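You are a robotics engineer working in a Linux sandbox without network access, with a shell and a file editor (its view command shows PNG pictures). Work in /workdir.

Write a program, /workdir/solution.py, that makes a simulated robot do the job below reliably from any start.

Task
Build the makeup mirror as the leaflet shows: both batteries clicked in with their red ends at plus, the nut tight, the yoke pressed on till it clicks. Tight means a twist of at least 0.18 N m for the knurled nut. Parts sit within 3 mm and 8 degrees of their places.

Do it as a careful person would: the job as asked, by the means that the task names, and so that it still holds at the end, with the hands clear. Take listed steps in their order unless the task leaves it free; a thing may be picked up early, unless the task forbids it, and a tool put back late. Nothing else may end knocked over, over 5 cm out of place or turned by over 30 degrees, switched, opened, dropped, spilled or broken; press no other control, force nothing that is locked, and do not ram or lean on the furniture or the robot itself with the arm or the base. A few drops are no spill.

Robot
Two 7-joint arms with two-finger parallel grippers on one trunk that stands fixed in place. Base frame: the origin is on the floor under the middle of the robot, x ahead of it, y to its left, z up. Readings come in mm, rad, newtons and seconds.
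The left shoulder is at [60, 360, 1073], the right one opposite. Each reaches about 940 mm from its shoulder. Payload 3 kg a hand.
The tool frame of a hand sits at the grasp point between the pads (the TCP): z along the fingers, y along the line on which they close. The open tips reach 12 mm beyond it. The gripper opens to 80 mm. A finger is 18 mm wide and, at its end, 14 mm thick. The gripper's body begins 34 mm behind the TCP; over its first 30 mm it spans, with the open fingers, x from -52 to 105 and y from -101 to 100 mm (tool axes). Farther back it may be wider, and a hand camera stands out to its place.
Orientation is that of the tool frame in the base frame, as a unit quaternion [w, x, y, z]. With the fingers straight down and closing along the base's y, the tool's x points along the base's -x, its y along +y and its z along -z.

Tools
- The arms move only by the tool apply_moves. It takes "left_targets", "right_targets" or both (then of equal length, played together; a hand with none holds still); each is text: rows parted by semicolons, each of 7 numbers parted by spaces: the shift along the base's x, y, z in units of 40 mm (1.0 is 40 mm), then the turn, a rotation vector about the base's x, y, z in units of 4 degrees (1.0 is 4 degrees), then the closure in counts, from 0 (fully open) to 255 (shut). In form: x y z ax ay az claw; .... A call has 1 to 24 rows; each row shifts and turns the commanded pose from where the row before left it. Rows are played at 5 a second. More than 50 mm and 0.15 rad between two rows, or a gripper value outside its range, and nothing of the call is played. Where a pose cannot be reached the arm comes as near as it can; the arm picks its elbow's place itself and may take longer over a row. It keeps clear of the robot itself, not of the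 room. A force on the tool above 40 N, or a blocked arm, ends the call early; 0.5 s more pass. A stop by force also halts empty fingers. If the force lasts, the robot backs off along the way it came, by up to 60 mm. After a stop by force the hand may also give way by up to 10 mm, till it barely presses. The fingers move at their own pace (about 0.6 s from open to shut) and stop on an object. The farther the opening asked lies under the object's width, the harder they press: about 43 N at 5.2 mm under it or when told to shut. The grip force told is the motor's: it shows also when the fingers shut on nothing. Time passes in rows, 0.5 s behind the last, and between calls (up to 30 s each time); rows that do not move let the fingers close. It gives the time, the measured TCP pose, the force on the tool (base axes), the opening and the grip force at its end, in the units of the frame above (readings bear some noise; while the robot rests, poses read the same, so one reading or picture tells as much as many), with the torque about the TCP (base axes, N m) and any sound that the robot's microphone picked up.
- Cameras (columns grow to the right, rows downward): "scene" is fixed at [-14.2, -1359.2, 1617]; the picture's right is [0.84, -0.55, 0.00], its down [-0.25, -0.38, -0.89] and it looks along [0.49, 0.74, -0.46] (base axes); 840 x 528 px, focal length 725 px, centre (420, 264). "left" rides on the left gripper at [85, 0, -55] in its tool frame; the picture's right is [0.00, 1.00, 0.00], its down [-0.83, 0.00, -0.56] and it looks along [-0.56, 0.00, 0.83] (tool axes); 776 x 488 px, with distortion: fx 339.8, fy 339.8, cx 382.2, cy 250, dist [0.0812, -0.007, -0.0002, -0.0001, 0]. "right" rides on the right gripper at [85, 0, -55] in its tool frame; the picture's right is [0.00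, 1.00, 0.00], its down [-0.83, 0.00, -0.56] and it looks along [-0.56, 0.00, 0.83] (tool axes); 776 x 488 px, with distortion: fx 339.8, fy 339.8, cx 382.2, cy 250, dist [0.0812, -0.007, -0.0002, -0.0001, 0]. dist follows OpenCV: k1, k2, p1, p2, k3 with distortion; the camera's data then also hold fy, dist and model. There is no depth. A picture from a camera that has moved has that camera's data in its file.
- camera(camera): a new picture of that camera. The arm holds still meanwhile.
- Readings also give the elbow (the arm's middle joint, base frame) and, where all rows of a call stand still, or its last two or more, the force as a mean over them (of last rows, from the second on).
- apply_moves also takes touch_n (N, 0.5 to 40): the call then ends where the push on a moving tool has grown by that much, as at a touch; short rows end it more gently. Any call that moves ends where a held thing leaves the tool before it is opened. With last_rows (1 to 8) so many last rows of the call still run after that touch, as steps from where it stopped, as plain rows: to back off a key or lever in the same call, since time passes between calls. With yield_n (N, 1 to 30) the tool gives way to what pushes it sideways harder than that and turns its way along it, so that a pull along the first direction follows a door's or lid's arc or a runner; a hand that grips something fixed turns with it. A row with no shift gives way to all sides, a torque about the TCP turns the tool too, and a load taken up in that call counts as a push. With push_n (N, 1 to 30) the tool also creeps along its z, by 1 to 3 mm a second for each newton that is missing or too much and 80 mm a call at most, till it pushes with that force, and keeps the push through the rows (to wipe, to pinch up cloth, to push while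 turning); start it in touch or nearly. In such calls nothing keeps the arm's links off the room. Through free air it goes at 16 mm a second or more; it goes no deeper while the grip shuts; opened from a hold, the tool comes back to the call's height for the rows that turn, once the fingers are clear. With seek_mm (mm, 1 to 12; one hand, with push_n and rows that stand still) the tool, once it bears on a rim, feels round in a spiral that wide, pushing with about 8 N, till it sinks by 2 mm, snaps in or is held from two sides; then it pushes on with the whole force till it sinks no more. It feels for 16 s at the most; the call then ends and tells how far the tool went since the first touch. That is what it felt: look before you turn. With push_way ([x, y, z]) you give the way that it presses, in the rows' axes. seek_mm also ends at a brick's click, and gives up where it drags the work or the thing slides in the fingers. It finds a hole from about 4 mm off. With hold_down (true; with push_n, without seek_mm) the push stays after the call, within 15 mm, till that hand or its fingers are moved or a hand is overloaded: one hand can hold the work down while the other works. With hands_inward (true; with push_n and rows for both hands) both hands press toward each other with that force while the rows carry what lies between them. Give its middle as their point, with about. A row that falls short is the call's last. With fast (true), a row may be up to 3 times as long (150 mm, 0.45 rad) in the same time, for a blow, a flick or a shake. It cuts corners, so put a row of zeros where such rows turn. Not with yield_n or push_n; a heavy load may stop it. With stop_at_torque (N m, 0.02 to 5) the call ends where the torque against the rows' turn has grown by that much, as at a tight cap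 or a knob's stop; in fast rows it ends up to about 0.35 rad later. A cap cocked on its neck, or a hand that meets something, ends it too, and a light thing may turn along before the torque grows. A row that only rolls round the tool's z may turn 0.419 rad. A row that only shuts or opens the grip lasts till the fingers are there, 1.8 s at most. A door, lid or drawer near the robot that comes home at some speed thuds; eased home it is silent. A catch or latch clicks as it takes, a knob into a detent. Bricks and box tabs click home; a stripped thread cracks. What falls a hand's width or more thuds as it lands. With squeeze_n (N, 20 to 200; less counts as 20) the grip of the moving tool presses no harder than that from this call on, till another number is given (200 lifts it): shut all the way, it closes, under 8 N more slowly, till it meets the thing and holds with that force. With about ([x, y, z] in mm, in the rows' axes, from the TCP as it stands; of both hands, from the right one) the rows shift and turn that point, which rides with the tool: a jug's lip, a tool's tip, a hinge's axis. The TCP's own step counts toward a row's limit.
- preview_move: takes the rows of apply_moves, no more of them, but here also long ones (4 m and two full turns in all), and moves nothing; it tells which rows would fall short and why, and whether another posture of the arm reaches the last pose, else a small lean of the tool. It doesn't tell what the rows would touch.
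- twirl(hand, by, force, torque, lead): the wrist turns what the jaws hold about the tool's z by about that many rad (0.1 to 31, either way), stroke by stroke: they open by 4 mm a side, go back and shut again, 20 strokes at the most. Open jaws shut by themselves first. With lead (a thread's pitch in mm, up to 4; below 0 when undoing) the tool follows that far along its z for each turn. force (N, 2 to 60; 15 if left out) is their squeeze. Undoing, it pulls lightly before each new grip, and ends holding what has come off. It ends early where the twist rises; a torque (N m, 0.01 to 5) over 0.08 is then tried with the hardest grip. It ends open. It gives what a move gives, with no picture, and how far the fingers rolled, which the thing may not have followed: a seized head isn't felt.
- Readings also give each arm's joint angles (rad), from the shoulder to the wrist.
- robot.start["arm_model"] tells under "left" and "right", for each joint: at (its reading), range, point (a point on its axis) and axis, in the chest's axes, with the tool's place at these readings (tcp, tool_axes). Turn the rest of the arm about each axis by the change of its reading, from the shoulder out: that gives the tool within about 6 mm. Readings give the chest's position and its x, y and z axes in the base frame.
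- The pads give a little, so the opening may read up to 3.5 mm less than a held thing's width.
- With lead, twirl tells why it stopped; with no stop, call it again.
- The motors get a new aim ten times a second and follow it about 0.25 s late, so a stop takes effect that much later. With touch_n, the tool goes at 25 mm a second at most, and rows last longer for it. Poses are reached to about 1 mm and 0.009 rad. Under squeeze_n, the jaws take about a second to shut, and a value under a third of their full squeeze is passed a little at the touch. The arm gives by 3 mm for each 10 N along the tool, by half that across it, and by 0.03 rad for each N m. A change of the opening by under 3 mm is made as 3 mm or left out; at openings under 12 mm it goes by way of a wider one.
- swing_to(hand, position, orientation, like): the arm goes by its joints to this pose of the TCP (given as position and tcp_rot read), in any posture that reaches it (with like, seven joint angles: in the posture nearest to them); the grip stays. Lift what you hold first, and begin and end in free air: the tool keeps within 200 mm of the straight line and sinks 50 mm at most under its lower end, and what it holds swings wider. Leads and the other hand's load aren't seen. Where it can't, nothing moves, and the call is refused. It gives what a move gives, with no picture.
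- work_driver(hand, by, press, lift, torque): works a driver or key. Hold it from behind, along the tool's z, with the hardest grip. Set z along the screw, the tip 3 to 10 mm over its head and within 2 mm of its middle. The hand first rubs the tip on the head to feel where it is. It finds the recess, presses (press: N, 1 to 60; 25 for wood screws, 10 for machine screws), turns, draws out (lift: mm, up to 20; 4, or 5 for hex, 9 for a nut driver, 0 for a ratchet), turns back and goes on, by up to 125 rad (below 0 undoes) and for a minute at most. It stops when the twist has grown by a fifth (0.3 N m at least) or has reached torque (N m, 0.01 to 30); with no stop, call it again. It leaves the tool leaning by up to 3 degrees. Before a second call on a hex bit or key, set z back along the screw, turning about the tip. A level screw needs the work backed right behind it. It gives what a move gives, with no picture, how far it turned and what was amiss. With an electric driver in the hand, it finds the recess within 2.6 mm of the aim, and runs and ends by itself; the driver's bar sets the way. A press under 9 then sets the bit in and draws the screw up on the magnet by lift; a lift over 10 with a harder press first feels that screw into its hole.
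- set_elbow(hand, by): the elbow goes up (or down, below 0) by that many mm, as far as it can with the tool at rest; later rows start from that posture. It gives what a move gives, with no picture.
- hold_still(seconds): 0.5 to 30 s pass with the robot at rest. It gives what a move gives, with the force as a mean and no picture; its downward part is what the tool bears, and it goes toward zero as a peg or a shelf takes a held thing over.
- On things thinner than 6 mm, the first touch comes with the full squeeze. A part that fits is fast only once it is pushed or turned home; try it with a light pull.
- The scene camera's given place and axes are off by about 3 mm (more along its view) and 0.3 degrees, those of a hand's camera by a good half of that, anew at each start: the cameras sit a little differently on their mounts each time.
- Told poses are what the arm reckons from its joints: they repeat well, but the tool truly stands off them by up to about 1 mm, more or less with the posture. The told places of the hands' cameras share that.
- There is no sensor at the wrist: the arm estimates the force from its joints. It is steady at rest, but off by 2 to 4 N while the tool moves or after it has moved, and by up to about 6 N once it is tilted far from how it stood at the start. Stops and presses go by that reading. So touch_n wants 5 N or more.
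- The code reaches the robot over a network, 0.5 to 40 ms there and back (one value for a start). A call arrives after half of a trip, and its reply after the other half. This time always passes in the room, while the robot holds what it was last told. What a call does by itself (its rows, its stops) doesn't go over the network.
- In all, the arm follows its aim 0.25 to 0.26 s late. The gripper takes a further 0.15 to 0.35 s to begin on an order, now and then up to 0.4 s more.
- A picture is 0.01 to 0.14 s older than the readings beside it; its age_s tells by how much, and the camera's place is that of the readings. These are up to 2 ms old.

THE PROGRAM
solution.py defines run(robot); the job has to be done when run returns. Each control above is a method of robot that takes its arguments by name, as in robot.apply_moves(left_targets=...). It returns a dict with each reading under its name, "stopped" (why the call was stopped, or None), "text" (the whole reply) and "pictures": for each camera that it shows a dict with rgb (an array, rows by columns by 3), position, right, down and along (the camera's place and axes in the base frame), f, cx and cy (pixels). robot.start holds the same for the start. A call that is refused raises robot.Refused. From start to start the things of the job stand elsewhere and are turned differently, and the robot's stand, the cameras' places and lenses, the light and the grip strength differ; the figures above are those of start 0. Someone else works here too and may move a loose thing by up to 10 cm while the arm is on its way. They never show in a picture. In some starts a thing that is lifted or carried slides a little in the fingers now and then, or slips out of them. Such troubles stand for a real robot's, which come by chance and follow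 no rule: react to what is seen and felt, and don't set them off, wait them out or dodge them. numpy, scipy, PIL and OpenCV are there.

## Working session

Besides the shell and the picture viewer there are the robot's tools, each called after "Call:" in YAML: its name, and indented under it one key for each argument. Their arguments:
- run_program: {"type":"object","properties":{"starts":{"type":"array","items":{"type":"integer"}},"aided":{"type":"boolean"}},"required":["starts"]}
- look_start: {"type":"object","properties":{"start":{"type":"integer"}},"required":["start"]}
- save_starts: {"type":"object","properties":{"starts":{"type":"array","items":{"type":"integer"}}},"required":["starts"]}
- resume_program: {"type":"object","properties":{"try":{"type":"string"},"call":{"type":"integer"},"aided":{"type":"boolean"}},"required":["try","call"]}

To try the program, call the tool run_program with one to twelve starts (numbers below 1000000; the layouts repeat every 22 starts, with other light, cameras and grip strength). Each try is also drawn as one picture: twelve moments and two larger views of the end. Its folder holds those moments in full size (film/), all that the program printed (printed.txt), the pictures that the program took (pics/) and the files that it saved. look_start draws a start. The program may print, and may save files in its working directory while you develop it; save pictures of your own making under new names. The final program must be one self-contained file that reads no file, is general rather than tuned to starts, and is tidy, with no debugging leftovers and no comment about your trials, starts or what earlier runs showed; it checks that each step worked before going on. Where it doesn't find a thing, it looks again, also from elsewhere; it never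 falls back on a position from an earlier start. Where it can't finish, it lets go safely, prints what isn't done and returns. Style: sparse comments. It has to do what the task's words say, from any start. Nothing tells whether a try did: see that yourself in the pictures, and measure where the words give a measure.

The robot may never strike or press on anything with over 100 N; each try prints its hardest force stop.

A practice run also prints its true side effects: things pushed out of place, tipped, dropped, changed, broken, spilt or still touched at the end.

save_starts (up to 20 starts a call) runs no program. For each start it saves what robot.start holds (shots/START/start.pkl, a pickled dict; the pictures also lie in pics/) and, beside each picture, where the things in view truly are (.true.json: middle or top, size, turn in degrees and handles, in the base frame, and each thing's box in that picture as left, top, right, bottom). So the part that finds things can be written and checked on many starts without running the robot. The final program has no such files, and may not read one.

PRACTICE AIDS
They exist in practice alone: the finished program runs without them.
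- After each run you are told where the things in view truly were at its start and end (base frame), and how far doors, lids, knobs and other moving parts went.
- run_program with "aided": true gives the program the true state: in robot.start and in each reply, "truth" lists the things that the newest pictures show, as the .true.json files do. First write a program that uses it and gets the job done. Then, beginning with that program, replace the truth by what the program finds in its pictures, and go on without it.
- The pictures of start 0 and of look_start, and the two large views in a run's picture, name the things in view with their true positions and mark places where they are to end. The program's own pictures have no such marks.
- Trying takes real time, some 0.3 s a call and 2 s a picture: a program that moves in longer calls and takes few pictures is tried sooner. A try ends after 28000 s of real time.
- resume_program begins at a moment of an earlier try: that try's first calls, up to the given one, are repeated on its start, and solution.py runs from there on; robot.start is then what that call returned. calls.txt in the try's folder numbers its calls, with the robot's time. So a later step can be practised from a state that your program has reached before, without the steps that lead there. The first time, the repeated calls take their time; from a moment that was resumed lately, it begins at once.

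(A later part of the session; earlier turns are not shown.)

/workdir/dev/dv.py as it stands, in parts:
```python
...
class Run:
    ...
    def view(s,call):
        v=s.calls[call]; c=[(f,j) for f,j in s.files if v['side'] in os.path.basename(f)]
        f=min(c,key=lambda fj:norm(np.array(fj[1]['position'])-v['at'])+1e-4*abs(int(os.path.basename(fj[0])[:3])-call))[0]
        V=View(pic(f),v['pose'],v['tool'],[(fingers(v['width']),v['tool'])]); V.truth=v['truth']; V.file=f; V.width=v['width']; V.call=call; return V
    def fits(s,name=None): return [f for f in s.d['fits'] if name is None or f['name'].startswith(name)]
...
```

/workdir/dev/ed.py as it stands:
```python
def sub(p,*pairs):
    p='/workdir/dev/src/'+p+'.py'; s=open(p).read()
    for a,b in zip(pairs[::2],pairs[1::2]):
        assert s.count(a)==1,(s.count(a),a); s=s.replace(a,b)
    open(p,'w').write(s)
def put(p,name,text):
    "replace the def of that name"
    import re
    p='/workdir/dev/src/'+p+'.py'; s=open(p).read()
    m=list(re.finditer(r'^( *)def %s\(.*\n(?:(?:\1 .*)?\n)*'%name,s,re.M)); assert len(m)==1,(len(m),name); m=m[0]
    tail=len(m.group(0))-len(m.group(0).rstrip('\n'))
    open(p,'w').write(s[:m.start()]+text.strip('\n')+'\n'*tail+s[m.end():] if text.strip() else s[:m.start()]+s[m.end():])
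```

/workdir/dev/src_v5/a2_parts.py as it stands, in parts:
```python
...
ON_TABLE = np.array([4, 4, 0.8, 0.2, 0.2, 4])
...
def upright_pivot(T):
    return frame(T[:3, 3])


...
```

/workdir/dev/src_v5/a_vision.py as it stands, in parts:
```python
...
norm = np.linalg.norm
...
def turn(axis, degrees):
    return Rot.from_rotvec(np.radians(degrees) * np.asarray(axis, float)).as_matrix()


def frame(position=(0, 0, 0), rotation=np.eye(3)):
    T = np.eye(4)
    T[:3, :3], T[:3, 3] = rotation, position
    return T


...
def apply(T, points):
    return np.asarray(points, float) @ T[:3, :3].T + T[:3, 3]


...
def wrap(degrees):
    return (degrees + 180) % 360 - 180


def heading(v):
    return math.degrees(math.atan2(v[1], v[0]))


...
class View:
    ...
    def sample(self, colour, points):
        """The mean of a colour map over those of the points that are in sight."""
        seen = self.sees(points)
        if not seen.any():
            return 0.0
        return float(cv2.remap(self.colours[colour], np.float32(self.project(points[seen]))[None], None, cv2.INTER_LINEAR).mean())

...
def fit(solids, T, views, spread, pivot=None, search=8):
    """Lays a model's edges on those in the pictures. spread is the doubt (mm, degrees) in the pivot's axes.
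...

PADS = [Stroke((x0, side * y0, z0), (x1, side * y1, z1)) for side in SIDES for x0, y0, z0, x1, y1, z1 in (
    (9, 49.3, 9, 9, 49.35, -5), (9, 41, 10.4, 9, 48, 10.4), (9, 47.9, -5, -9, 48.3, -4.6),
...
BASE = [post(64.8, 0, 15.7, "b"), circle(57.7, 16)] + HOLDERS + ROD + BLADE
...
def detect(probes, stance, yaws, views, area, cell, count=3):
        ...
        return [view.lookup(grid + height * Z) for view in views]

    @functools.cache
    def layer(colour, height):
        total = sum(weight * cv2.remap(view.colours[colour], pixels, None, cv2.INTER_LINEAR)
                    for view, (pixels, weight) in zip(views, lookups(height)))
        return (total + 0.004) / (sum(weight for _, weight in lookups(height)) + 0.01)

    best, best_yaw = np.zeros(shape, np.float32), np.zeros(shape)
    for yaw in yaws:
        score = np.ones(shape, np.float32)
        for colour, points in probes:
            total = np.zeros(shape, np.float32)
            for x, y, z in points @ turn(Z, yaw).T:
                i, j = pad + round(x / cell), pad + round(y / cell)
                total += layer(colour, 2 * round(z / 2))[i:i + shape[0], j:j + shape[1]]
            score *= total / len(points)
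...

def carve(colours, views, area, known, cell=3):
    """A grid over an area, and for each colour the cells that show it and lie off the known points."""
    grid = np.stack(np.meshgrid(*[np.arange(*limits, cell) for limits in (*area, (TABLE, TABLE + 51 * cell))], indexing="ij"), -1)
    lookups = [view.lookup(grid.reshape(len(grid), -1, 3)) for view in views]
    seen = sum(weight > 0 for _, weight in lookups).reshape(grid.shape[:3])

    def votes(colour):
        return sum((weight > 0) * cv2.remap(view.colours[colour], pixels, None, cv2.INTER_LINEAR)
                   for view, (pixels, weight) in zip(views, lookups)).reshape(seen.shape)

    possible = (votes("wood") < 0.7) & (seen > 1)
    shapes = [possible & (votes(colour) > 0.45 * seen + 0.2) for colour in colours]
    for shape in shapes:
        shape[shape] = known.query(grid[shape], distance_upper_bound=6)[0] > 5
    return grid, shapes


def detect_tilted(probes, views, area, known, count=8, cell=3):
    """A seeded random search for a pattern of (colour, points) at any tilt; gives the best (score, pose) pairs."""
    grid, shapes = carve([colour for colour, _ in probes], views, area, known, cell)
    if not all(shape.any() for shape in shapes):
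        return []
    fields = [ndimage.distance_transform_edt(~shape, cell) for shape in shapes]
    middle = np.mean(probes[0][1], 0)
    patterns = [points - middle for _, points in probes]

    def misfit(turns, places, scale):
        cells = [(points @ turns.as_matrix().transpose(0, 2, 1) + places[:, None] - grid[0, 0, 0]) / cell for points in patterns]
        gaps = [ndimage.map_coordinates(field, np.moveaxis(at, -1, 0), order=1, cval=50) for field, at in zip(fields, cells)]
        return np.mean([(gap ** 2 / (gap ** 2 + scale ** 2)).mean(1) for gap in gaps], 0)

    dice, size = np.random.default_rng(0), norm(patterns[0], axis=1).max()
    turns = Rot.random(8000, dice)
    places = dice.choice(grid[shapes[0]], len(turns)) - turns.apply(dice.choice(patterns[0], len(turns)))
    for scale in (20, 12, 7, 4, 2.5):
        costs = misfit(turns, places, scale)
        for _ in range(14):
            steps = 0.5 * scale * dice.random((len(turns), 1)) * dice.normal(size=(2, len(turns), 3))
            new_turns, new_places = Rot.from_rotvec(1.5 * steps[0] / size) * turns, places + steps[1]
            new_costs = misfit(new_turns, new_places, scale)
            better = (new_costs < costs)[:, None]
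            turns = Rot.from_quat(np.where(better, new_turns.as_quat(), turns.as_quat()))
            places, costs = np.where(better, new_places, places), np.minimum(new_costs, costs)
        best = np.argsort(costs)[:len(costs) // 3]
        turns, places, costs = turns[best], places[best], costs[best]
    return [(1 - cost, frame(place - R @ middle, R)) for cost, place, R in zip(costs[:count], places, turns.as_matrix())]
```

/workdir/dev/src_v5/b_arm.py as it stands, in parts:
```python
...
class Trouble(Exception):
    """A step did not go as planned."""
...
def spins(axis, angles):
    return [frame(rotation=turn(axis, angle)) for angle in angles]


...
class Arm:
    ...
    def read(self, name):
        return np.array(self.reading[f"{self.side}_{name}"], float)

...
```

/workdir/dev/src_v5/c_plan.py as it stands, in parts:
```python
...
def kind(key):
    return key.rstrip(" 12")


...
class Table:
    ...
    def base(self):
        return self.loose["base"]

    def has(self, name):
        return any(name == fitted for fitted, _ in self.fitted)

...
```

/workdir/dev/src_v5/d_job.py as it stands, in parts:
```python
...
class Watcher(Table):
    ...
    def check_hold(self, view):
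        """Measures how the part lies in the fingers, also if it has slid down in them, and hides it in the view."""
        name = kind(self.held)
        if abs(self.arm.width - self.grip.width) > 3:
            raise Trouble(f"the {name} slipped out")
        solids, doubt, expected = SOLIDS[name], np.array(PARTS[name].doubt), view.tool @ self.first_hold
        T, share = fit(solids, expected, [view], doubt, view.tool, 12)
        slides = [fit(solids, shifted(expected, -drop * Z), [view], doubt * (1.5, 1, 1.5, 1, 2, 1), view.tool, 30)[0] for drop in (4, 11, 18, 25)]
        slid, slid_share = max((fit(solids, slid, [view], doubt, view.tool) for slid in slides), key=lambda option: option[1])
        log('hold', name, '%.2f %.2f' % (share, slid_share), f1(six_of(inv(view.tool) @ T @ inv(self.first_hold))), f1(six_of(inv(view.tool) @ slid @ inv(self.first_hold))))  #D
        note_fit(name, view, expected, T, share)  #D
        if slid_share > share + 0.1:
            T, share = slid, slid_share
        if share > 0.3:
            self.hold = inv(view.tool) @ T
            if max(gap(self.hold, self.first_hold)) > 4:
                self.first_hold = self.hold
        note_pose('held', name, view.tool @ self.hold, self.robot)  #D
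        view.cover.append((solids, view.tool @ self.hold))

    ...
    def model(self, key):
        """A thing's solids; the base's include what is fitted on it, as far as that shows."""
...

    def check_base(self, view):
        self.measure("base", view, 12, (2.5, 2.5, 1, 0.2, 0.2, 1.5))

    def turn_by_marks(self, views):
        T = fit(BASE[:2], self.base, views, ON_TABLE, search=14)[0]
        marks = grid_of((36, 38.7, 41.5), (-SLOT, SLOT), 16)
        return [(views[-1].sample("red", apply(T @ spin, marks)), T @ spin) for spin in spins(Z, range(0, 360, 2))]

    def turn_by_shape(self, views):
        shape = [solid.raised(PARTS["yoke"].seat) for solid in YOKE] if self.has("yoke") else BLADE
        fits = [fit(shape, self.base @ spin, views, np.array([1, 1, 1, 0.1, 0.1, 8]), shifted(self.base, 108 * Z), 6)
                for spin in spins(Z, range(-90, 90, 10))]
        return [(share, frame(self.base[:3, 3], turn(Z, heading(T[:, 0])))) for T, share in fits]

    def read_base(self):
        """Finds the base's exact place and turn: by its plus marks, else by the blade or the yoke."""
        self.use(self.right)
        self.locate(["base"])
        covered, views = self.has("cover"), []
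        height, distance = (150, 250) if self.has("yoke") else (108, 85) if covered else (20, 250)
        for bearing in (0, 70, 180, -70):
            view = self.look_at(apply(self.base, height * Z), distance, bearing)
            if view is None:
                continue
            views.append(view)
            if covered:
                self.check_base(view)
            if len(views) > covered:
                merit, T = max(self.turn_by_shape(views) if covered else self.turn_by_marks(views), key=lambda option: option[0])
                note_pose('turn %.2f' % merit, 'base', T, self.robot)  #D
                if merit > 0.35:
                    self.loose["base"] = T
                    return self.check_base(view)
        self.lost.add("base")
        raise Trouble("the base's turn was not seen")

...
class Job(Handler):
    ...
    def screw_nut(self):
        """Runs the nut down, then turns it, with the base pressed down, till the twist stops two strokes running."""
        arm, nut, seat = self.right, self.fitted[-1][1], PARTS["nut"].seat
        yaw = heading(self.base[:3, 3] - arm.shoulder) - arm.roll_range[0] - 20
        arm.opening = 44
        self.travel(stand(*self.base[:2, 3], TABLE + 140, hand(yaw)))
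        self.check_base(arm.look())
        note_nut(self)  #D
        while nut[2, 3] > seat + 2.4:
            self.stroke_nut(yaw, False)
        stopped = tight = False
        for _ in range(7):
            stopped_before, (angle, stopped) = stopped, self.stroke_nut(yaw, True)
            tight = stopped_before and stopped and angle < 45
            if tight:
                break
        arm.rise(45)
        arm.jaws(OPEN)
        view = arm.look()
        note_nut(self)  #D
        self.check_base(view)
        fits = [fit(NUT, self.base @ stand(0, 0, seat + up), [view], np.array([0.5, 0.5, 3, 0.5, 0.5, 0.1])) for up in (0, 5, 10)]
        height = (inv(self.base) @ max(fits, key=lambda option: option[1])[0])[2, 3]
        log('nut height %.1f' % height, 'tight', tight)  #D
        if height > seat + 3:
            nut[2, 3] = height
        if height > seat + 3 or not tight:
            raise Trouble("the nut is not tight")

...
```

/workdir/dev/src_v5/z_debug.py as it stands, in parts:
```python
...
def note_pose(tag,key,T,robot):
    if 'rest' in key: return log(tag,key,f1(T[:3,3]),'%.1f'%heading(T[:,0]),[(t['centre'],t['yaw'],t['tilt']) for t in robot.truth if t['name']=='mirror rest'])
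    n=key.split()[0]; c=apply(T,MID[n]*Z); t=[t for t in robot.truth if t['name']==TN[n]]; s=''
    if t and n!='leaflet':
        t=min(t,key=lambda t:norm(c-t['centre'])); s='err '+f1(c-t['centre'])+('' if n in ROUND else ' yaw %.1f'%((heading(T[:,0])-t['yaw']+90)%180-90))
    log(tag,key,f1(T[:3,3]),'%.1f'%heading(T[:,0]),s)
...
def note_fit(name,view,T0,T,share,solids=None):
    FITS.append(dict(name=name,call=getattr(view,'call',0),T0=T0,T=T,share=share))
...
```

```bash
cd /workdir; for s in 10 18; do echo == $s; dev/lg 036_start$s "DROPPED" 150 | grep -v "way \|^ \|preview\| mv \|look r $" | head -46; done
```

```text
== 10
[412] DROPPED head (812.9 -346.2 1015.0)
[412] TROUBLE the mirror head dropped on purpose
[418] look r ..|yoke (736 -213 880) y-26 t0
[424] sightings head 0.38 (735.5 -369.7 747.3) z-0.02 0.37 (735.6 -369.8 747.2) z0.03 0.36 (735.5 -369.7 747.3) z-0.02 0.36 (735.5 -369.7 747.3) z0.02
[427] look r head (736 -369 748) y-21 t90
[427] confirm 0.58 0.58
[427] note head (735.3 -369.8 747.1) -20.7 err (-0.7 -0.8 -0.9) yaw 0.3
[427] TROUBLE the mirror head the head cannot be gripped where it is
[433] look r ..|yoke (736 -213 880) y-26 t0
[439] sightings head 0.39 (736.5 -369.4 748.6) z-0.01 0.38 (736.5 -369.7 747.8) z0.00 0.38 (736.7 -369.6 748.2) z-0.00 0.38 (736.5 -369.6 747.9) z0.00
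[442] look r ..|yoke (736 -213 880) y-26 t0
[442] confirm 0.57 0.61
[442] note head (735.1 -369.8 748.2) -20.3 err (-0.9 -0.8 0.2) yaw 0.7
[442] TROUBLE the mirror head the head cannot be gripped where it is
[448] look r yoke (736 -213 880) y-26 t0
[454] sightings head 0.40 (735.7 -369.6 747.4) z-0.01 0.40 (735.7 -369.5 748.3) z0.03 0.40 (735.7 -369.5 747.6) z0.01 0.39 (735.7 -369.5 748.2) z0.03
[457] look r head (736 -369 748) y-21 t90
[457] confirm 0.60 0.63
[457] note head (735.0 -370.2 747.7) 159.9 err (-1.0 -1.2 -0.3) yaw 0.9
[457] TROUBLE the mirror head the head cannot be gripped where it is
[465] look r ..|yoke (736 -213 880) y-26 t0
[471] sightings head 0.38 (736.5 -369.6 748.5) z-0.00 0.38 (736.6 -369.6 748.5) z-0.01 0.38 (736.5 -369.7 747.9) z-0.01 0.38 (736.5 -369.7 748.1) z0.0
[474] look r ..|yoke (736 -213 880) y-26 t0
[474] confirm 0.55 0.61
[474] note head (736.4 -369.6 748.5) 159.8 err (0.4 -0.6 0.5) yaw 0.8
[476] plan right head 21.6 w 14.6 yaw -20 tilt 3 yaw -0 tilt 0
[478] plan right head 21.6 w 14.6 yaw -20 tilt 3 yaw 45 tilt 0
[480] plan right head 21.7 w 14.6 yaw 160 tilt 3 yaw 90 tilt 0
[482] plan right head 15.6 w 14.6 yaw 90 tilt 45 yaw -109 tilt 60
[484] plan right head 6.3 w 16.0 yaw -0 tilt 5 yaw -26 tilt 39
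[484] relay right 2
[489] look r ..|yoke (736 -213 880) y-26 t0
[489] measure 0.56 head (736.2 -372.0 746.8) 159.7 err (0.2 -3.0 -1.2) yaw 0.7
[491] look r ..|nut (736 -213 826) y-114 t0
[491] measure 0.50 head (736.3 -372.2 746.5) 159.6 err (0.3 -3.2 -1.5) yaw 0.6
[496] look r ..|nut (736 -213 826) y-114 t0
[496] hold head 0.62 0.62 (-0.6 -0.0 2.6 1.0 2.2 -0.3) (-2.1 -0.2 4.3 1.1 3.3 0.2)
[496] held head (735.4 -374.4 771.7) 159.9 err (-0.6 -3.4 -1.3) yaw -0.1
[511] look r head (590 -128 764) y-90 t90
[511] hold head 0.50 0.67 (0.0 -0.0 3.0 -0.0 -1.2 -0.3) (-1.1 -0.1 3.8 0.2 -1.5 -0.2)
[511] held head (589.0 -129.2 762.6) 90.2 err (-1.0 -1.2 -1.4) yaw 0.2
[519] look r head (590 -129 748) y-90 t90
[519] measure 0.63 head (588.5 -130.8 746.9) 90.5 err (-1.5 -1.8 -1.1) yaw 0.5
[526] plan right head 21.0 w 14.6 yaw 90 tilt 0 yaw 180 tilt 0
[528] plan right head 20.3 w 14.6 yaw 90 tilt 0 yaw 45 tilt 0
[530] plan right head 20.5 w 14.6 yaw 90 tilt 0 yaw 90 tilt 0
== 18
[283] DROPPED head (745.8 -338.2 1015.7)
[283] TROUBLE the mirror head dropped on purpose
[289] look r ..|yoke (711 -268 880) y-123 t0
[292] look r yoke (711 -268 880) y-123 t0
[295] sightings head 0.38 (802.1 -383.7 745.6) z-0.02 0.37 (802.1 -383.7 745.6) z0.02 0.37 (802.1 -383.7 745.6) z0.02
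[298] look r ..|yoke (711 -268 880) y-123 t0
[298] confirm 0.66 0.66
[298] note head (802.6 -384.3 745.5) -141.9 err (0.6 0.7 -2.5) yaw 0.1
[298] TROUBLE the mirror head the head cannot be gripped where it is
[304] look r ..|yoke (711 -268 880) y-123 t0
[310] sightings head 0.36 (802.6 -383.7 745.3) z-0.01 0.36 (802.6 -383.6 745.3) z0.01 0.36 (802.6 -383.7 745.3) z-0.01 0.36 (802.6 -383.6 745.3) z0.01
[313] look r ..|yoke (711 -268 880) y-123 t0
[313] confirm 0.63 0.63
[313] note head (802.5 -384.2 746.3) -142.1 err (0.5 0.8 -1.7) yaw -0.1
[313] TROUBLE the mirror head the head cannot be gripped where it is
[319] look r ..|yoke (711 -268 880) y-123 t0
[322] look r yoke (711 -268 880) y-123 t0
[325] sightings head 0.06 (732.1 -223.2 813.2) z1.00 0.06 (728.6 -237.0 813.0) z1.00 0.06 (714.0 -276.4 917.9) z1.00 0.03 (726.8 -260.9 919.0) z1.00
[328] sightings head 0.07 (714.2 -276.2 917.8) z1.00 0.06 (728.7 -236.9 812.9) z1.00 0.04 (726.0 -261.9 919.0) z1.00 0.03 (668.0 -337.0 919.0) z1.00
[337] look r yoke (711 -268 880) y-123 t0
[337] sightings head 0.05 (676.7 -303.1 812.9) z1.00 0.03 (557.6 -179.6 918.6) z1.00 0.03 (602.8 -255.6 918.8) z1.00 0.02 (656.4 -306.0 812.8) z1.00
[340] look r yoke (711 -268 880) y-123 t0
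[340] sightings head 0.05 (688.3 -310.2 813.1) z1.00 0.03 (602.2 -262.8 918.7) z1.00 0.02 (557.4 -179.9 919.4) z1.00 0.02 (651.2 -311.4 813.1) z1.00
[344] look r ..|yoke (711 -268 880) y-123 t0
[350] sightings head 0.37 (802.2 -383.3 746.3) z-0.03 0.37 (802.3 -383.3 746.3) z-0.03 0.37 (802.2 -383.3 746.3) z0.03 0.37 (802.3 -383.3 746.3) z0.03
[353] look r ..|yoke (711 -268 880) y-123 t0
[353] confirm 0.62 0.62
[353] note head (802.6 -383.9 745.4) -142.0 err (0.6 1.1 -2.6) yaw -0.0
[353] TROUBLE the mirror head the head cannot be gripped where it is
[361] look r ..|yoke (711 -268 880) y-123 t0
[364] look r yoke (711 -268 880) y-123 t0
[367] sightings head 0.05 (721.4 -247.1 813.3) z1.00 0.04 (701.8 -272.2 813.2) z1.00 0.04 (699.9 -289.6 812.5) z1.00 0.03 (675.6 -300.4 919.3) z1.00
[374] sightings head 0.03 (675.6 -300.4 919.4) z1.00 0.02 (682.5 -275.5 918.8) z1.00
[383] look r ..|yoke (711 -268 880) y-123 t0
[383] sightings head 0.05 (860.9 -76.1 919.1) z1.00 0.04 (695.5 -285.7 813.3) z1.00 0.03 (539.0 -104.0 919.4) z1.00 0.03 (755.2 -233.7 918.9) z1.00
[386] look r yoke (711 -268 880) y-123 t0
[390] sightings head 0.05 (694.5 -292.5 813.6) z1.00 0.03 (539.0 -104.0 919.5) z1.00 0.02 (766.8 -304.8 789.7) z-0.50 0.02 (765.7 -304.1 796.5) z0.88
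[393] look r yoke (711 -268 880) y-123 t0
[399] sightings head 0.37 (802.4 -383.5 746.1) z0.01 0.36 (802.4 -383.5 746.1) z-0.01 0.36 (802.4 -383.5 746.1) z0.01 0.35 (802.4 -383.5 746.1) z0.01
[402] look r ..|yoke (711 -268 880) y-123 t0
[402] confirm 0.65 0.64
[402] note head (802.4 -384.0 746.2) 38.0 err (0.4 1.0 -1.8) yaw -0.0
[404] plan right head 25.4 w 14.6 yaw 38 tilt 1 yaw 180 tilt 0
[406] plan right head 15.4 w 14.6 yaw 180 tilt 45 yaw -109 tilt 60
[408] plan right head 5.5 w 16.0 yaw -0 tilt 5 yaw 57 tilt 41
[408] relay right 2
```

```bash
cd /workdir; dev/lg 036_start10 "^.530. plan" 170 | grep -v "way \|^ \|preview\|look r $" | cut -c1-170 | grep -v "sightings" | awk 'NR<75' | grep -v " mv .*w79\| mv .*w80"; echo ======;  dev/lg 036_start18 "^.408. relay" 150 | grep -v "way \|^ \|preview\| mv \|look r $" | head -30
```

```text
[530] plan right head 20.5 w 14.6 yaw 90 tilt 0 yaw 90 tilt 0
[532] plan right head 15.6 w 14.6 yaw 90 tilt 45 yaw -109 tilt 60
[534] plan right head 6.4 w 16.0 yaw -0 tilt 5 yaw -26 tilt 39
[534] relay right 2
[539] look r head (590 -129 748) y-90 t90
[539] measure 0.64 head (588.4 -130.9 746.9) 90.5 err (-1.6 -1.9 -1.1) yaw 0.5
[541] look r head (590 -129 748) y-90 t90
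[541] measure 0.63 head (588.5 -131.0 746.7) 90.4 err (-1.5 -2.0 -1.3) yaw 0.4
[542]   mv r t857 2 (588.0 -62.0 774.1) y91 e (0.0 0.1 0.1) 0.0 F (0.8 -0.3 -0.2) Tz 0.17 w23.4  
[543]   mv r t858 7 (587.9 -62.9 751.8) y91 e (-0.1 -0.4 -0.5) 0.3 F (0.6 0.6 1.4) Tz 0.12 w23.4 touch_n=10 
[544]   mv r t860 2 (587.9 -63.0 751.8) y91 e (0.0 -0.1 0.0) 0.1 F (0.8 0.9 0.6) Tz 0.14 w15.4  
[545]   mv r t861 5 (588.0 -63.0 777.1) y91 e (0.1 0.0 0.3) 0.3 F (1.2 -0.1 -3.3) Tz 0.06 w15.4  
[546] look r head (589 -130 773) y-89 t90
[546] hold head 0.63 0.68 (-2.0 -0.0 -0.3 0.1 -0.1 -0.3) (-1.8 -0.1 -0.5 0.9 0.2 0.2)
[546] held head (588.0 -130.8 771.9) 90.9 err (-1.0 -0.8 -1.1) yaw -0.1
[550]   mv r t862 2 (590.2 -63.6 773.4) y90 e (0.2 -0.1 -0.4) 0.3 F (1.2 -1.0 -2.6) Tz 0.13 w15.4  
[551] look r head (590 -130 769) y-90 t90
[551] hold head 0.64 0.68 (-1.8 -0.0 -0.4 -0.5 -0.1 -0.8) (-1.8 -0.1 -0.5 1.0 0.1 0.2)
[551] held head (589.7 -131.8 768.1) 90.5 err (-0.3 -1.8 -0.9) yaw 0.5
[552]   mv r t863 1 (589.9 -63.3 770.2) y89 e (-0.0 0.0 0.5) 0.2 F (1.7 -0.7 -1.1) Tz 0.11 w15.4 touch_n=10 
[553]   mv r t866 9 (589.8 -62.8 752.5) y89 e (-0.1 0.5 0.8) 0.3 F (2.0 0.2 -0.2) Tz 0.18 w15.4 touch_n=7 
[554]   mv r t867 2 (590.0 -62.8 752.0) y89 e (0.2 0.0 -0.5) 0.4 F (3.5 0.3 1.4) Tz 0.19 w33.4  
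[555]   mv r t868 5 (589.2 -64.0 797.0) y89 e (-0.3 -1.2 0.0) 0.2 F (0.2 0.2 -2.1) Tz 0.00 w33.4  
[557] look r head (589 -129 748) y-91 t90
[557] measure 0.58 head (588.1 -130.9 746.7) 89.9 err (-0.9 -1.9 -1.3) yaw 0.9
[564] plan right head 22.9 w 14.6 yaw 90 tilt 0 yaw 180 tilt 0
[566] plan right head 22.1 w 14.6 yaw 90 tilt 0 yaw 45 tilt 0
[568] plan right head 22.3 w 14.6 yaw 90 tilt 0 yaw 90 tilt 0
[570] plan right head 15.6 w 14.6 yaw 90 tilt 45 yaw -109 tilt 60
[572] plan right head 6.4 w 16.0 yaw -0 tilt 5 yaw -26 tilt 39
[572] relay right 2
[577] look r head (589 -129 748) y-91 t90
[577] measure 0.66 head (588.1 -130.7 747.2) 90.0 err (-0.9 -1.7 -0.8) yaw 1.0
[579] look r head (589 -129 748) y-91 t90
[579] measure 0.64 head (587.9 -130.6 746.8) 89.9 err (-1.1 -1.6 -1.2) yaw 0.9
[580]   mv r t957 2 (588.3 -62.6 773.1) y90 e (0.1 0.0 0.2) 0.0 F (0.0 -0.6 0.1) Tz 0.17 w23.3  
[581]   mv r t959 7 (588.0 -62.9 752.6) y90 e (-0.0 -0.8 0.6) 0.2 F (1.6 0.2 0.5) Tz 0.09 w23.3 touch_n=10 
[582]   mv r t960 2 (587.9 -62.9 752.5) y90 e (-0.1 0.0 -0.1) 0.5 F (2.2 -0.1 1.2) Tz 0.09 w15.4  
[583]   mv r t962 5 (588.3 -62.1 777.6) y90 e (0.4 0.8 0.1) 0.2 F (1.6 0.1 -3.5) Tz 0.08 w15.4  
[584] look r head (589 -129 773) y-90 t90
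[584] hold head 0.68 0.64 (-1.3 -0.1 0.7 0.8 0.1 -0.0) (-1.7 -0.1 0.9 0.7 -0.1 0.2)
[584] held head (587.2 -130.8 772.0) 89.9 err (-1.8 -1.8 -1.0) yaw -0.1
[588]   mv r t963 2 (589.7 -62.8 774.1) y90 e (-0.3 0.0 -0.3) 0.4 F (1.0 0.1 -1.3) Tz 0.08 w15.4  
[589] look r head (591 -130 769) y-89 t89
[589] hold head 0.67 0.64 (-1.3 -0.0 0.7 0.9 0.1 -0.0) (-1.7 -0.1 0.9 0.6 -0.1 0.2)
[589] held head (589.0 -131.2 768.0) 90.4 err (-2.0 -1.2 -1.0) yaw -0.6
[590]   mv r t964 1 (589.6 -63.1 770.6) y90 e (-0.4 -0.2 0.2) 0.2 F (0.2 -0.7 -1.8) Tz 0.13 w15.4 touch_n=10 
[591]   mv r t966 9 (590.3 -62.8 753.3) y90 e (0.7 0.3 0.9) 0.4 F (0.4 0.6 1.3) Tz 0.06 w15.4 touch_n=7 
[592]   mv r t968 2 (590.4 -62.9 752.6) y90 e (0.1 -0.1 -0.7) 0.7 F (1.3 1.5 0.2) Tz 0.08 w33.4  
[593]   mv r t969 5 (591.2 -63.3 797.6) y90 e (0.2 -0.4 0.0) 0.0 F (2.0 0.4 -1.7) Tz 0.17 w33.4  
[595] look r head (591 -130 748) y-90 t90
[595] measure 0.58 head (589.4 -131.3 746.9) 90.5 err (-1.6 -1.3 -1.1) yaw 0.5
[595] TROUBLE the mirror head the head cannot be gripped where it is
[604] plan right head 21.4 w 14.6 yaw 90 tilt 0 yaw 180 tilt 0
[606] plan right head 20.7 w 14.6 yaw 90 tilt 0 yaw 45 tilt 0
[608] plan right head 20.9 w 14.6 yaw 90 tilt 0 yaw 90 tilt 0
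[610] plan right head 15.6 w 14.6 yaw 90 tilt 45 yaw -109 tilt 60
[612] plan right head 6.4 w 16.0 yaw -0 tilt 5 yaw -26 tilt 39
[612] relay right 2
[617] look r head (591 -130 748) y-90 t90
[617] measure 0.63 head (589.3 -131.0 747.0) 90.6 err (-1.7 -1.0 -1.0) yaw 0.6
======
[408] relay right 2
[412] look r ..|nut (711 -268 826) y-87 t0
[412] measure 0.73 head (802.1 -384.1 746.2) 37.3 err (0.1 0.9 -1.8) yaw -0.7
[414] look r ..|battery (734 -283 767) y-123 t21
[414] measure 0.57 head (801.8 -383.9 746.1) 37.9 err (-0.2 1.1 -1.9) yaw -0.1
[419] look r ..|battery (734 -283 767) y-123 t21
[419] hold head 0.71 0.72 (-0.3 -0.0 1.3 -0.3 1.5 0.2) (-0.3 0.1 1.3 -0.5 1.5 0.1)
[419] held head (803.0 -384.0 771.4) 37.4 err (0.0 1.0 -1.6) yaw -0.6
[425] look r head (635 96 769) y0 t91
[425] hold head 0.69 0.71 (-0.1 -0.0 1.2 -0.8 1.4 0.0) (-0.1 -0.0 1.2 -0.2 1.4 0.4)
[425] held head (635.2 97.2 767.3) -180.0 err (0.2 1.2 -1.7) yaw 0.0
[431] look r head (636 95 748) y0 t90
[431] measure 0.61 head (636.4 97.2 746.1) -0.2 err (0.4 2.2 -1.9) yaw -0.2
[431] TROUBLE the mirror head the head cannot be gripped where it is
[444] sightings head 0.27 (636.6 96.0 745.6) z-0.01 0.26 (636.6 95.9 745.6) z0.01 0.26 (636.6 96.0 745.6) z0.01 0.26 (636.6 95.9 745.6) z0.01
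[447] look r head (636 95 748) y0 t90
[447] confirm 0.58 0.58
[447] note head (637.0 96.2 745.8) -0.3 err (1.0 1.2 -2.2) yaw -0.3
[447] TROUBLE the mirror head the head cannot be gripped where it is
[459] sightings head 0.02 (749.0 16.1 919.0) z1.00
[462] sightings head 0.23 (636.5 96.5 745.1) z0.01
[465] look r head (636 95 748) y0 t90
[465] confirm 0.55 0.55
[465] note head (636.6 96.1 745.3) -0.3 err (0.6 1.1 -2.7) yaw -0.3
[465] TROUBLE the mirror head the head cannot be gripped where it is
[479] sightings head 0.26 (636.2 95.9 745.4) z-0.01 0.26 (636.2 95.9 745.4) z-0.01 0.26 (636.2 95.9 745.4) z0.01 0.26 (636.2 95.9 745.4) z0.01
[482] look r head (636 95 748) y0 t90
[482] confirm 0.57 0.58
[482] note head (636.6 95.9 745.4) 179.6 err (0.6 0.9 -2.6) yaw -0.4
[482] TROUBLE the mirror head the head cannot be gripped where it is
```

```bash
cd /workdir; tac runs/036_start10/log.txt | awk '/relay right 1/{print; exit} {print}' | tac | grep -v "way \|^ \|preview\|look r $" | cut -c1-190 | head -40; ls runs/036_start10/film | tail -3
```

```text
[875] relay right 1
[878]   mv r t1690 17 (588.4 -57.7 825.1) y91 e (-0.6 0.2 -0.7) 0.3 F (1.1 1.1 -0.9) Tz 0.09 w79.6  
[879] look r head (590 -131 748) y-90 t90
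[879] measure 0.70 head (589.2 -131.9 749.3) 89.9 err (-0.8 -0.9 1.3) yaw -0.1
[880]   mv r t1692 5 (589.0 -57.9 778.3) y90 e (-0.4 0.2 0.5) 0.2 F (0.9 0.4 -0.1) Tz 0.10 w79.6  
[881] look r head (590 -131 748) y-90 t90
[881] measure 0.69 head (589.4 -132.1 748.9) 89.9 err (-0.6 -1.1 0.9) yaw -0.1
[882]   mv r t1693 2 (589.0 -57.8 778.4) y90 e (0.0 0.1 0.1) 0.0 F (1.0 0.5 -0.2) Tz 0.10 w42.6  
[883]   mv r t1695 7 (590.2 -58.2 755.9) y90 e (0.8 0.1 0.1) 0.3 F (-0.4 0.2 0.5) Tz 0.22 w42.6 touch_n=10 
[884]   mv r t1697 2 (590.2 -58.1 755.9) y90 e (0.0 0.1 0.0) 0.0 F (-0.8 0.4 0.4) Tz 0.23 w15.4  
[885]   mv r t1698 5 (589.6 -57.8 780.7) y90 e (-0.6 0.3 -0.2) 0.2 F (1.7 0.8 -3.9) Tz -0.07 w15.4  
[886] look r head (589 -130 772) y-90 t90
[886] hold head 0.70 0.70 (-1.4 -0.0 -0.1 -0.1 0.5 -0.7) (-1.4 0.0 -0.1 -0.0 0.5 -0.7)
[886] held head (588.6 -131.8 773.2) 90.2 err (-0.4 -1.8 1.2) yaw 0.2
[890]   mv r t1704 24 (539.4 -123.7 868.8) y-111 e (0.8 -1.7 -0.4) 0.2 F (1.6 -0.8 -1.3) Tz 0.06 w15.4  
[891] look r head (590 -135 817) y-6 t45
[891] hold head 0.85 0.81 (-0.5 0.2 -0.1 0.5 -3.3 -0.6) (-0.5 -2.6 -0.1 -1.1 -3.3 0.9)
[891] held head (591.8 -136.9 818.0) 174.5 err (1.8 -1.9 1.0) yaw 0.5
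[892]   mv r t1705 1 (538.0 -121.7 866.0) y-108 e (0.0 0.9 0.5) 0.6 F (2.0 -1.1 -1.6) Tz 0.07 w15.4 touch_n=10 
[893]   mv r t1706 1 (538.4 -123.1 865.6) y-109 e (0.4 -0.5 0.1) 0.3 F (1.8 0.0 -2.3) Tz -0.09 w15.4 touch_n=10 
[894]   mv r t1709 9 (538.0 -122.5 849.3) y-109 e (-0.4 0.6 1.8) 0.2 F (2.3 -1.3 0.4) Tz 0.07 w15.4 touch_n=7 ['stopped in row 9 (right hand): the force on the tool changed by as much as was
[895]   mv r t1710 2 (537.9 -122.5 849.3) y-109 e (-0.1 0.0 0.0) 0.0 F (1.9 -1.0 0.5) Tz 0.08 w33.4  
[896]   mv r t1711 5 (506.0 -123.1 880.8) y-109 e (0.5 -0.7 0.3) 0.0 F (2.0 0.0 -1.1) Tz -0.08 w33.4  
[897]   mv r t1713 2 (505.8 -123.0 880.8) y-109 e (-0.2 0.1 0.0) 0.0 F (1.7 0.4 -0.8) Tz -0.10 w79.8  
[898] look r head (554 -130 798) y0 t10
[898] measure 0.10 head (581.0 -132.8 798.5) 2.7 err (27.0 -2.8 0.5) yaw 2.7
[898] TROUBLE the mirror head the head is not where it was
[900]   mv r t1716 2 (505.8 -123.0 880.8) y-109 e (0.0 0.0 0.0) 0.0 F (1.7 0.3 -0.9) Tz -0.09 w79.8  
[901]   mv r t1717 6 (484.1 -122.9 901.3) y-109 e (-0.1 0.1 -0.3) 0.0 F (2.0 -0.5 -2.6) Tz 0.02 w79.8  
[904]   mv r t1727 41 (518.5 -73.1 966.5) y-39 e (-0.2 -1.3 -1.1) 0.3 F (2.4 0.6 -0.2) Tz 0.13 w79.8  
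[907]   mv r t1730 12 (601.6 -126.3 984.4) y20 e (-0.6 -0.3 -0.7) 0.0 F (0.8 0.9 -0.7) Tz 0.18 w79.8  
[910]   mv r t1733 12 (575.8 -221.5 967.5) y81 e (0.6 -0.7 -0.1) 0.4 F (1.2 0.2 0.0) Tz 0.20 w79.8  
[911] sightings head 0.16 (552.5 -130.4 797.0) z-0.98 0.16 (552.5 -130.4 797.0) z-0.98 0.15 (552.5 -130.4 797.0) z-0.98 0.15 (555.4 -130.1 797.5) z0.98
[913]   mv r t1743 10 (661.7 -187.4 967.6) y141 e (0.4 0.8 0.0) 0.3 F (1.2 -0.4 0.4) Tz -0.03 w79.8  
[914] look r nut (736 -213 826) y-114 t0|yoke (736 -213 880) y-26 t0
[917]   mv r t1751 34 (587.2 -144.6 986.1) y-100 e (-0.2 -2.1 1.0) 0.5 F (3.1 0.0 0.4) Tz 0.26 w79.8  
[918] sightings head 0.14 (552.7 -131.0 797.8) z-0.99 0.13 (552.7 -130.9 797.8) z-0.98 0.13 (552.7 -130.9 797.8) z-0.98 0.13 (552.8 -130.9 797.8) z0.98
[920]   mv r t1767 12 (630.0 -40.5 967.3) y-41 e (-0.1 -0.3 -0.3) 0.1 F (1.3 -0.4 0.6) Tz 0.09 w79.8  
[923]   mv r t1770 11 (651.5 -116.8 980.3) y19 e (-0.4 0.4 0.2) 0.2 F (1.1 1.6 0.3) Tz 0.08 w79.8  
[924] look r yoke (736 -213 880) y-26 t0
09_1345s.png
10_1650s.png
11_2026s.png
```

```bash
cd /workdir; dev/lg 036_start10 "===== the cover" 170 | awk '/===== the column/{exit} {print}' | grep -v "way \|^ \|preview\|look r $" | grep -v " mv .*w79.[0-9] *$\| mv .*w80.[0-9] *$" | cut -c1-175 | head -70
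```

```text
[110] ===== the cover
[112] plan right column 4.1 w 21.1 yaw 45 tilt 0 yaw -58 tilt 0
[117] look r ..|yoke (610 -363 797) y-118 t0
[117] measure 0.70 column (641.4 -236.3 739.6) -0.0 err (-1.6 -1.3 0.1)
[119] look r ..|yoke (610 -363 797) y-118 t0
[119] measure 0.72 column (641.6 -236.5 739.6) -0.0 err (-1.4 -1.5 0.1)
[120]   mv r t170 2 (642.0 -236.7 785.6) y45 e (-0.1 0.0 0.0) 0.6 F (1.2 -0.1 0.5) Tz 0.08 w49.6  
[121]   mv r t172 7 (641.2 -237.1 762.7) y45 e (-0.4 -0.6 -0.4) 0.0 F (0.3 0.5 0.9) Tz 0.15 w49.6 touch_n=10 
[122]   mv r t173 2 (641.2 -237.1 762.7) y45 e (0.0 0.0 0.0) 0.0 F (0.4 0.4 1.1) Tz 0.15 w21.2  
[123]   mv r t175 5 (641.2 -237.0 787.4) y45 e (0.0 0.1 -0.3) 0.0 F (0.7 0.3 -1.6) Tz 0.02 w21.2  
[124] look r ..|yoke (610 -363 797) y-118 t0
[124] hold column 0.70 0.70 (-1.3 -0.0 -0.1 -0.3 0.2 0.0) (-1.3 -0.0 -0.0 -0.3 0.2 0.0)
[124] held column (640.9 -236.5 764.0) 0.1 err (-1.0 -1.5 -0.5)
[128]   mv r t177 12 (655.0 -233.7 853.1) y46 e (-81.2 -20.5 -45.7) 1.8 F (0.3 0.8 -0.6) Tz 0.12 w0.0  ['stopped in row 6: the held thing left the tool; the commanded pos
[128] TROUBLE the column stopped in row 6: the held thing left the tool; the commanded pose is now the measured one
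[130]   mv r t180 2 (654.9 -233.6 853.1) y46 e (0.0 0.0 0.0) 0.0 F (0.3 0.9 -0.7) Tz 0.11 w21.0  
[131]   mv r t181 2 (655.0 -233.6 853.1) y46 e (0.1 0.0 0.0) 0.0 F (0.2 0.8 -0.5) Tz 0.10 w35.0  
[132]   mv r t183 5 (655.1 -233.5 883.9) y46 e (0.1 0.1 0.8) 0.1 F (0.5 0.5 -1.4) Tz -0.09 w35.0  
[141] sightings column 0.44 (620.0 -193.7 751.4) z0.00 0.25 (612.7 -169.8 752.9) z-0.02 0.25 (612.7 -169.8 752.9) z-0.02 0.25 (621.2 -193.2 752.8) z0.00
[144] look r column (617 -181 751) y24 t90
[144] confirm 0.49 0.52
[144] note column (620.8 -192.5 749.4) 116.8 err (-1.8 -0.4 -0.5)
[146] plan right column 10.8 w 21.1 yaw 117 tilt 30 yaw 107 tilt 55
[150] look r ..|battery (734 -184 767) y1 t1
[150] measure 0.54 column (620.3 -194.2 749.2) 114.5 err (-1.8 -1.9 -0.7)
[152] look r ..|battery (734 -184 767) y1 t1
[152] measure 0.41 column (620.7 -193.9 748.4) 114.2 err (-1.4 -1.6 -1.5)
[153]   mv r t210 2 (612.0 -176.2 779.9) y115 e (0.0 0.0 0.1) 0.1 F (0.2 -0.3 1.0) Tz 0.07 w49.6  
[154]   mv r t212 7 (612.6 -175.6 757.7) y114 e (0.0 0.1 0.0) 0.3 F (0.7 -0.8 0.0) Tz 0.13 w49.6 touch_n=10 
[155]   mv r t213 2 (612.5 -175.4 758.0) y114 e (-0.1 0.2 0.3) 0.0 F (0.7 -1.1 0.0) Tz 0.14 w20.6  
[156]   mv r t215 5 (612.3 -175.7 782.7) y114 e (-0.2 -0.3 -0.3) 0.0 F (0.3 0.5 -2.3) Tz 0.01 w20.6  
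[157] look r ..|battery (734 -184 767) y1 t1
[157] hold column 0.44 0.47 (-0.8 0.2 0.6 -0.9 -9.9 0.9) (-13.2 -0.8 13.2 0.4 -10.4 1.6)
[157] held column (617.5 -193.8 769.6) 116.3 err (-3.1 0.3 -3.2)
[161]   mv r t219 15 (733.9 -219.7 896.8) y63 e (0.5 0.2 0.8) 0.1 F (2.1 -0.2 0.4) Tz 0.09 w20.6  
[162] look r ..|battery (734 -184 767) y1 t1
[162] hold column 0.37 0.45 (-0.5 -0.2 0.3 1.3 -3.7 -1.0) (-1.9 0.1 1.0 1.2 -2.7 -1.4)
[162] held column (738.0 -211.7 877.2) 62.5 err (0.3 2.8 1.7)
[162] measure 0.72 base (734.6 -211.4 739.5) 2.3 err (-0.7 -0.4 0.0) yaw 0.3
[163]   mv r t220 1 (729.3 -219.6 894.2) y62 e (-0.7 -0.1 -0.7) 0.4 F (2.4 -0.6 0.7) Tz 0.19 w20.6  
[164]   mv r t221 1 (730.1 -219.7 880.6) y62 e (0.1 -0.2 -0.3) 0.3 F (2.0 -0.1 2.4) Tz 0.15 w20.6 touch_n=10 
[165]   mv r t222 1 (730.3 -219.0 873.3) y62 e (0.3 0.5 0.4) 0.4 F (1.9 0.2 2.8) Tz 0.20 w20.6 touch_n=10 
[166]   mv r t224 25 (730.4 -219.0 873.3) y62 e (0.1 0.0 66.4) 0.1 F (0.9 -0.2 1.8) Tz 0.13 w20.6 touch_n=8 ['stopped in row 4: touch
[166] left to go 58.4
[167] look r ..|battery (734 -184 767) y1 t1
[167] hold column 0.41 0.41 (-1.1 0.1 0.5 -0.6 2.5 0.3) (-1.2 -0.1 0.7 1.0 2.7 -0.7)
[167] held column (733.6 -211.4 853.0) 62.2 err (0.9 4.0 1.5)
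[168]   mv r t235 3 (728.7 -238.8 805.3) y63 e (-1.7 -19.8 -68.0) 0.7 F (1.7 0.9 3.0) Tz 0.11 w20.6 push_n=10 seek_mm=6  ['the right tool went since the first touch: [-1.
[169]   mv r t236 1 (728.8 -238.5 806.1) y63 e (0.1 0.3 -0.8) 0.2 F (1.9 0.3 1.8) Tz 0.12 w20.6 touch_n=8 
[169] left to go -8.8
[170]   mv r t237 2 (728.6 -238.7 807.2) y63 e (-0.2 -0.2 1.1) 0.0 F (2.3 0.2 1.6) Tz 0.14 w38.6  
[171]   mv r t238 6 (728.3 -238.7 875.9) y63 e (-0.3 0.0 -0.3) 0.2 F (2.1 0.2 0.3) Tz 0.08 w38.6  
[173] look r ..|battery (734 -184 767) y1 t1
[173] measure 0.62 base (734.1 -211.1 739.3) 2.5 err (-0.9 -0.3 -0.2) yaw 0.5
[173] seat column 0.13 (-0.0 -0.1 -3.2 -0.0 -0.3 -0.0)
[173] TROUBLE the column the column is not on the base
[185] sightings column 0.44 (729.4 -237.8 805.2) z-0.99 0.44 (729.5 -237.8 804.5) z-0.99 0.44 (729.5 -237.9 805.0) z-0.99 0.44 (729.5 -237.8 804.5) z-0.99
[188] look r ..|battery (736 -238 767) y2 t22
[188] confirm 0.55 0.59
[188] note column (728.8 -238.2 804.0) 42.1 err (-1.6 -0.5 -1.5)
[190] plan right column 6.4 w 21.1 yaw -108 tilt 13 yaw 92 tilt 15
[194] look r ..|battery (734 -184 767) y1 t1
[194] measure 0.49 column (730.8 -240.3 804.4) 42.4 err (0.4 -2.5 -1.1)
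[196] look r ..|battery (734 -184 767) y1 t1
[196] measure 0.30 column (730.8 -239.8 804.3) 42.5 err (0.3 -2.1 -1.2)
[196] TROUBLE the column the column is not where it was
[208] sightings column 0.43 (728.2 -237.9 778.3) z1.00 0.42 (730.3 -237.6 803.4) z-1.00 0.42 (726.1 -240.1 780.9) z0.98 0.41 (730.1 -237.2 805.3) z-0.98
[211] look r ..|battery (736 -238 767) y2 t22
[211] confirm 0.58 0.60
[211] note column (728.6 -238.2 778.7) 17.1 err (-0.5 0.1 -1.8)
```

```bash
cd /workdir; cat > /tmp/e.py <<'EOF'
exec(open('/workdir/dev/ed.py').read())
put('d_job','measure','''
    def measure(self, key, view, limit, spread=ON_TABLE, yaws=(0,)):
        """Refits a loose thing in a view, where it is expected within the limit."""
        before = self.loose[key]
        for wide in (1, 3):
            doubt = np.multiply(spread, (wide, wide, 1, 1, 1, 1))
            T, share = best(fit(self.model(key), before @ spin, [view], doubt, upright_pivot(before), 14 * wide) for spin in spins(Z, yaws))
            if share > 0.38:
                break
        note_fit(key, view, before, T, share, self.model(key))  #D
        note_pose('measure %.2f' % share, key, T, self.robot)  #D
        if share < 0.38 or norm(T[:3, 3] - before[:3, 3]) > limit:
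            self.lost.add(key)
            raise Trouble(f"the {kind(key)} is not where it was")
        self.loose[key] = T
''')
put('d_job','check_base','''
    def check_base(self, view):
        self.measure("base", view, 12, (2.5, 2.5, 1, 0.2, 0.2, 1.5), (0,) if self.has("cover") else (0, -5, 5, -10, 10))
''')
sub('a_vision','''PADS = [''','''def best(fits):
    return max(fits, key=lambda option: option[1])


PADS = [''')
sub('d_job','''slid, slid_share = max((fit(solids, slid, [view], doubt, view.tool) for slid in slides), key=lambda option: option[1])''','''slid, slid_share = best(fit(solids, slid, [view], doubt, view.tool) for slid in slides)''',
'''max(fits, key=lambda option: option[1])[0]''','''best(fits)[0]''',
'''return [(views[-1].sample("red", apply(T @ spin, marks)), T @ spin) for spin''','''return [(T @ spin, views[-1].sample("red", apply(T @ spin, marks))) for spin''',
'''return [(share, frame(self.base[:3, 3], turn(Z, heading(T[:, 0])))) for T, share in fits]''','''return [(frame(self.base[:3, 3], turn(Z, heading(T[:, 0]))), share) for T, share in fits]''',
'''merit, T = max(self.turn_by_shape(views) if covered else self.turn_by_marks(views), key=lambda option: option[0])''','''T, merit = best(self.turn_by_shape(views) if covered else self.turn_by_marks(views))''')
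sub('a_vision','''        best = np.argsort(costs)[:len(costs) // 3]
        turns, places, costs = turns[best], places[best], costs[best]''','''        kept = np.argsort(costs)[:len(costs) // 3]
        turns, places, costs = turns[kept], places[kept], costs[kept]''')
s=open('/workdir/dev/src/a_vision.py').read()
a=s.index('    best, best_yaw = np.zeros'); b=s.index('def carve')
s=s[:a]+s[a:b].replace('best_yaw','top_yaw').replace('best','top')+s[b:]
open('/workdir/dev/src/a_vision.py','w').write(s)
EOF
python3 /tmp/e.py; dev/mk; cat > /tmp/t1.py <<'EOF'
exec(open('/workdir/dev/dv.py').read())
import time,glob
bad=0;n=0
for run in ['036_start7','036_start18','036_start3','036_start4','034_start5','034_start0','034_start21','036_start12']:
    R=Run(run); cov=R.d['states']['the second battery']['call']
    for f in R.fits('base'):
        if f['call']>cov or f['call'] not in R.calls: continue
        v=R.view(f['call']); T0=f['T0']; tr=[t for t in v.truth if t['name']=='mirror base']
        if not tr: continue
        o=[fit(BASE,T0@s,[v],np.array((2.5,2.5,1,.2,.2,1.5)),upright_pivot(T0),14) for s in spins(Z,(0,-5,5,-10,10))]
        e=[wrap(heading(T[:,0])-tr[0]['yaw']) for T,s in o]; k=int(np.argmax([s for T,s in o])); n+=1
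        if abs(e[0])>1.2 or abs(e[k])>1.2: print(run,f['call'],['%.1f/%.2f'%(a,s) for a,(T,s) in zip(e,o)])
print(n)
EOF
python3 /tmp/t1.py
```

```text
1920 lines
036_start7 46 ['7.9/0.17', '2.7/0.17', '11.5/0.16', '-4.3/0.16', '15.0/0.15']
036_start7 64 ['7.2/0.48', '-0.2/0.68', '10.1/0.46', '-0.3/0.68', '16.8/0.43']
036_start18 77 ['-9.9/0.17', '-10.8/0.17', '-4.6/0.19', '-17.1/0.16', '2.3/0.19']
034_start0 34 ['0.5/0.03', '-3.8/0.03', '5.5/0.03', '-9.6/0.03', '10.8/0.03']
43
```

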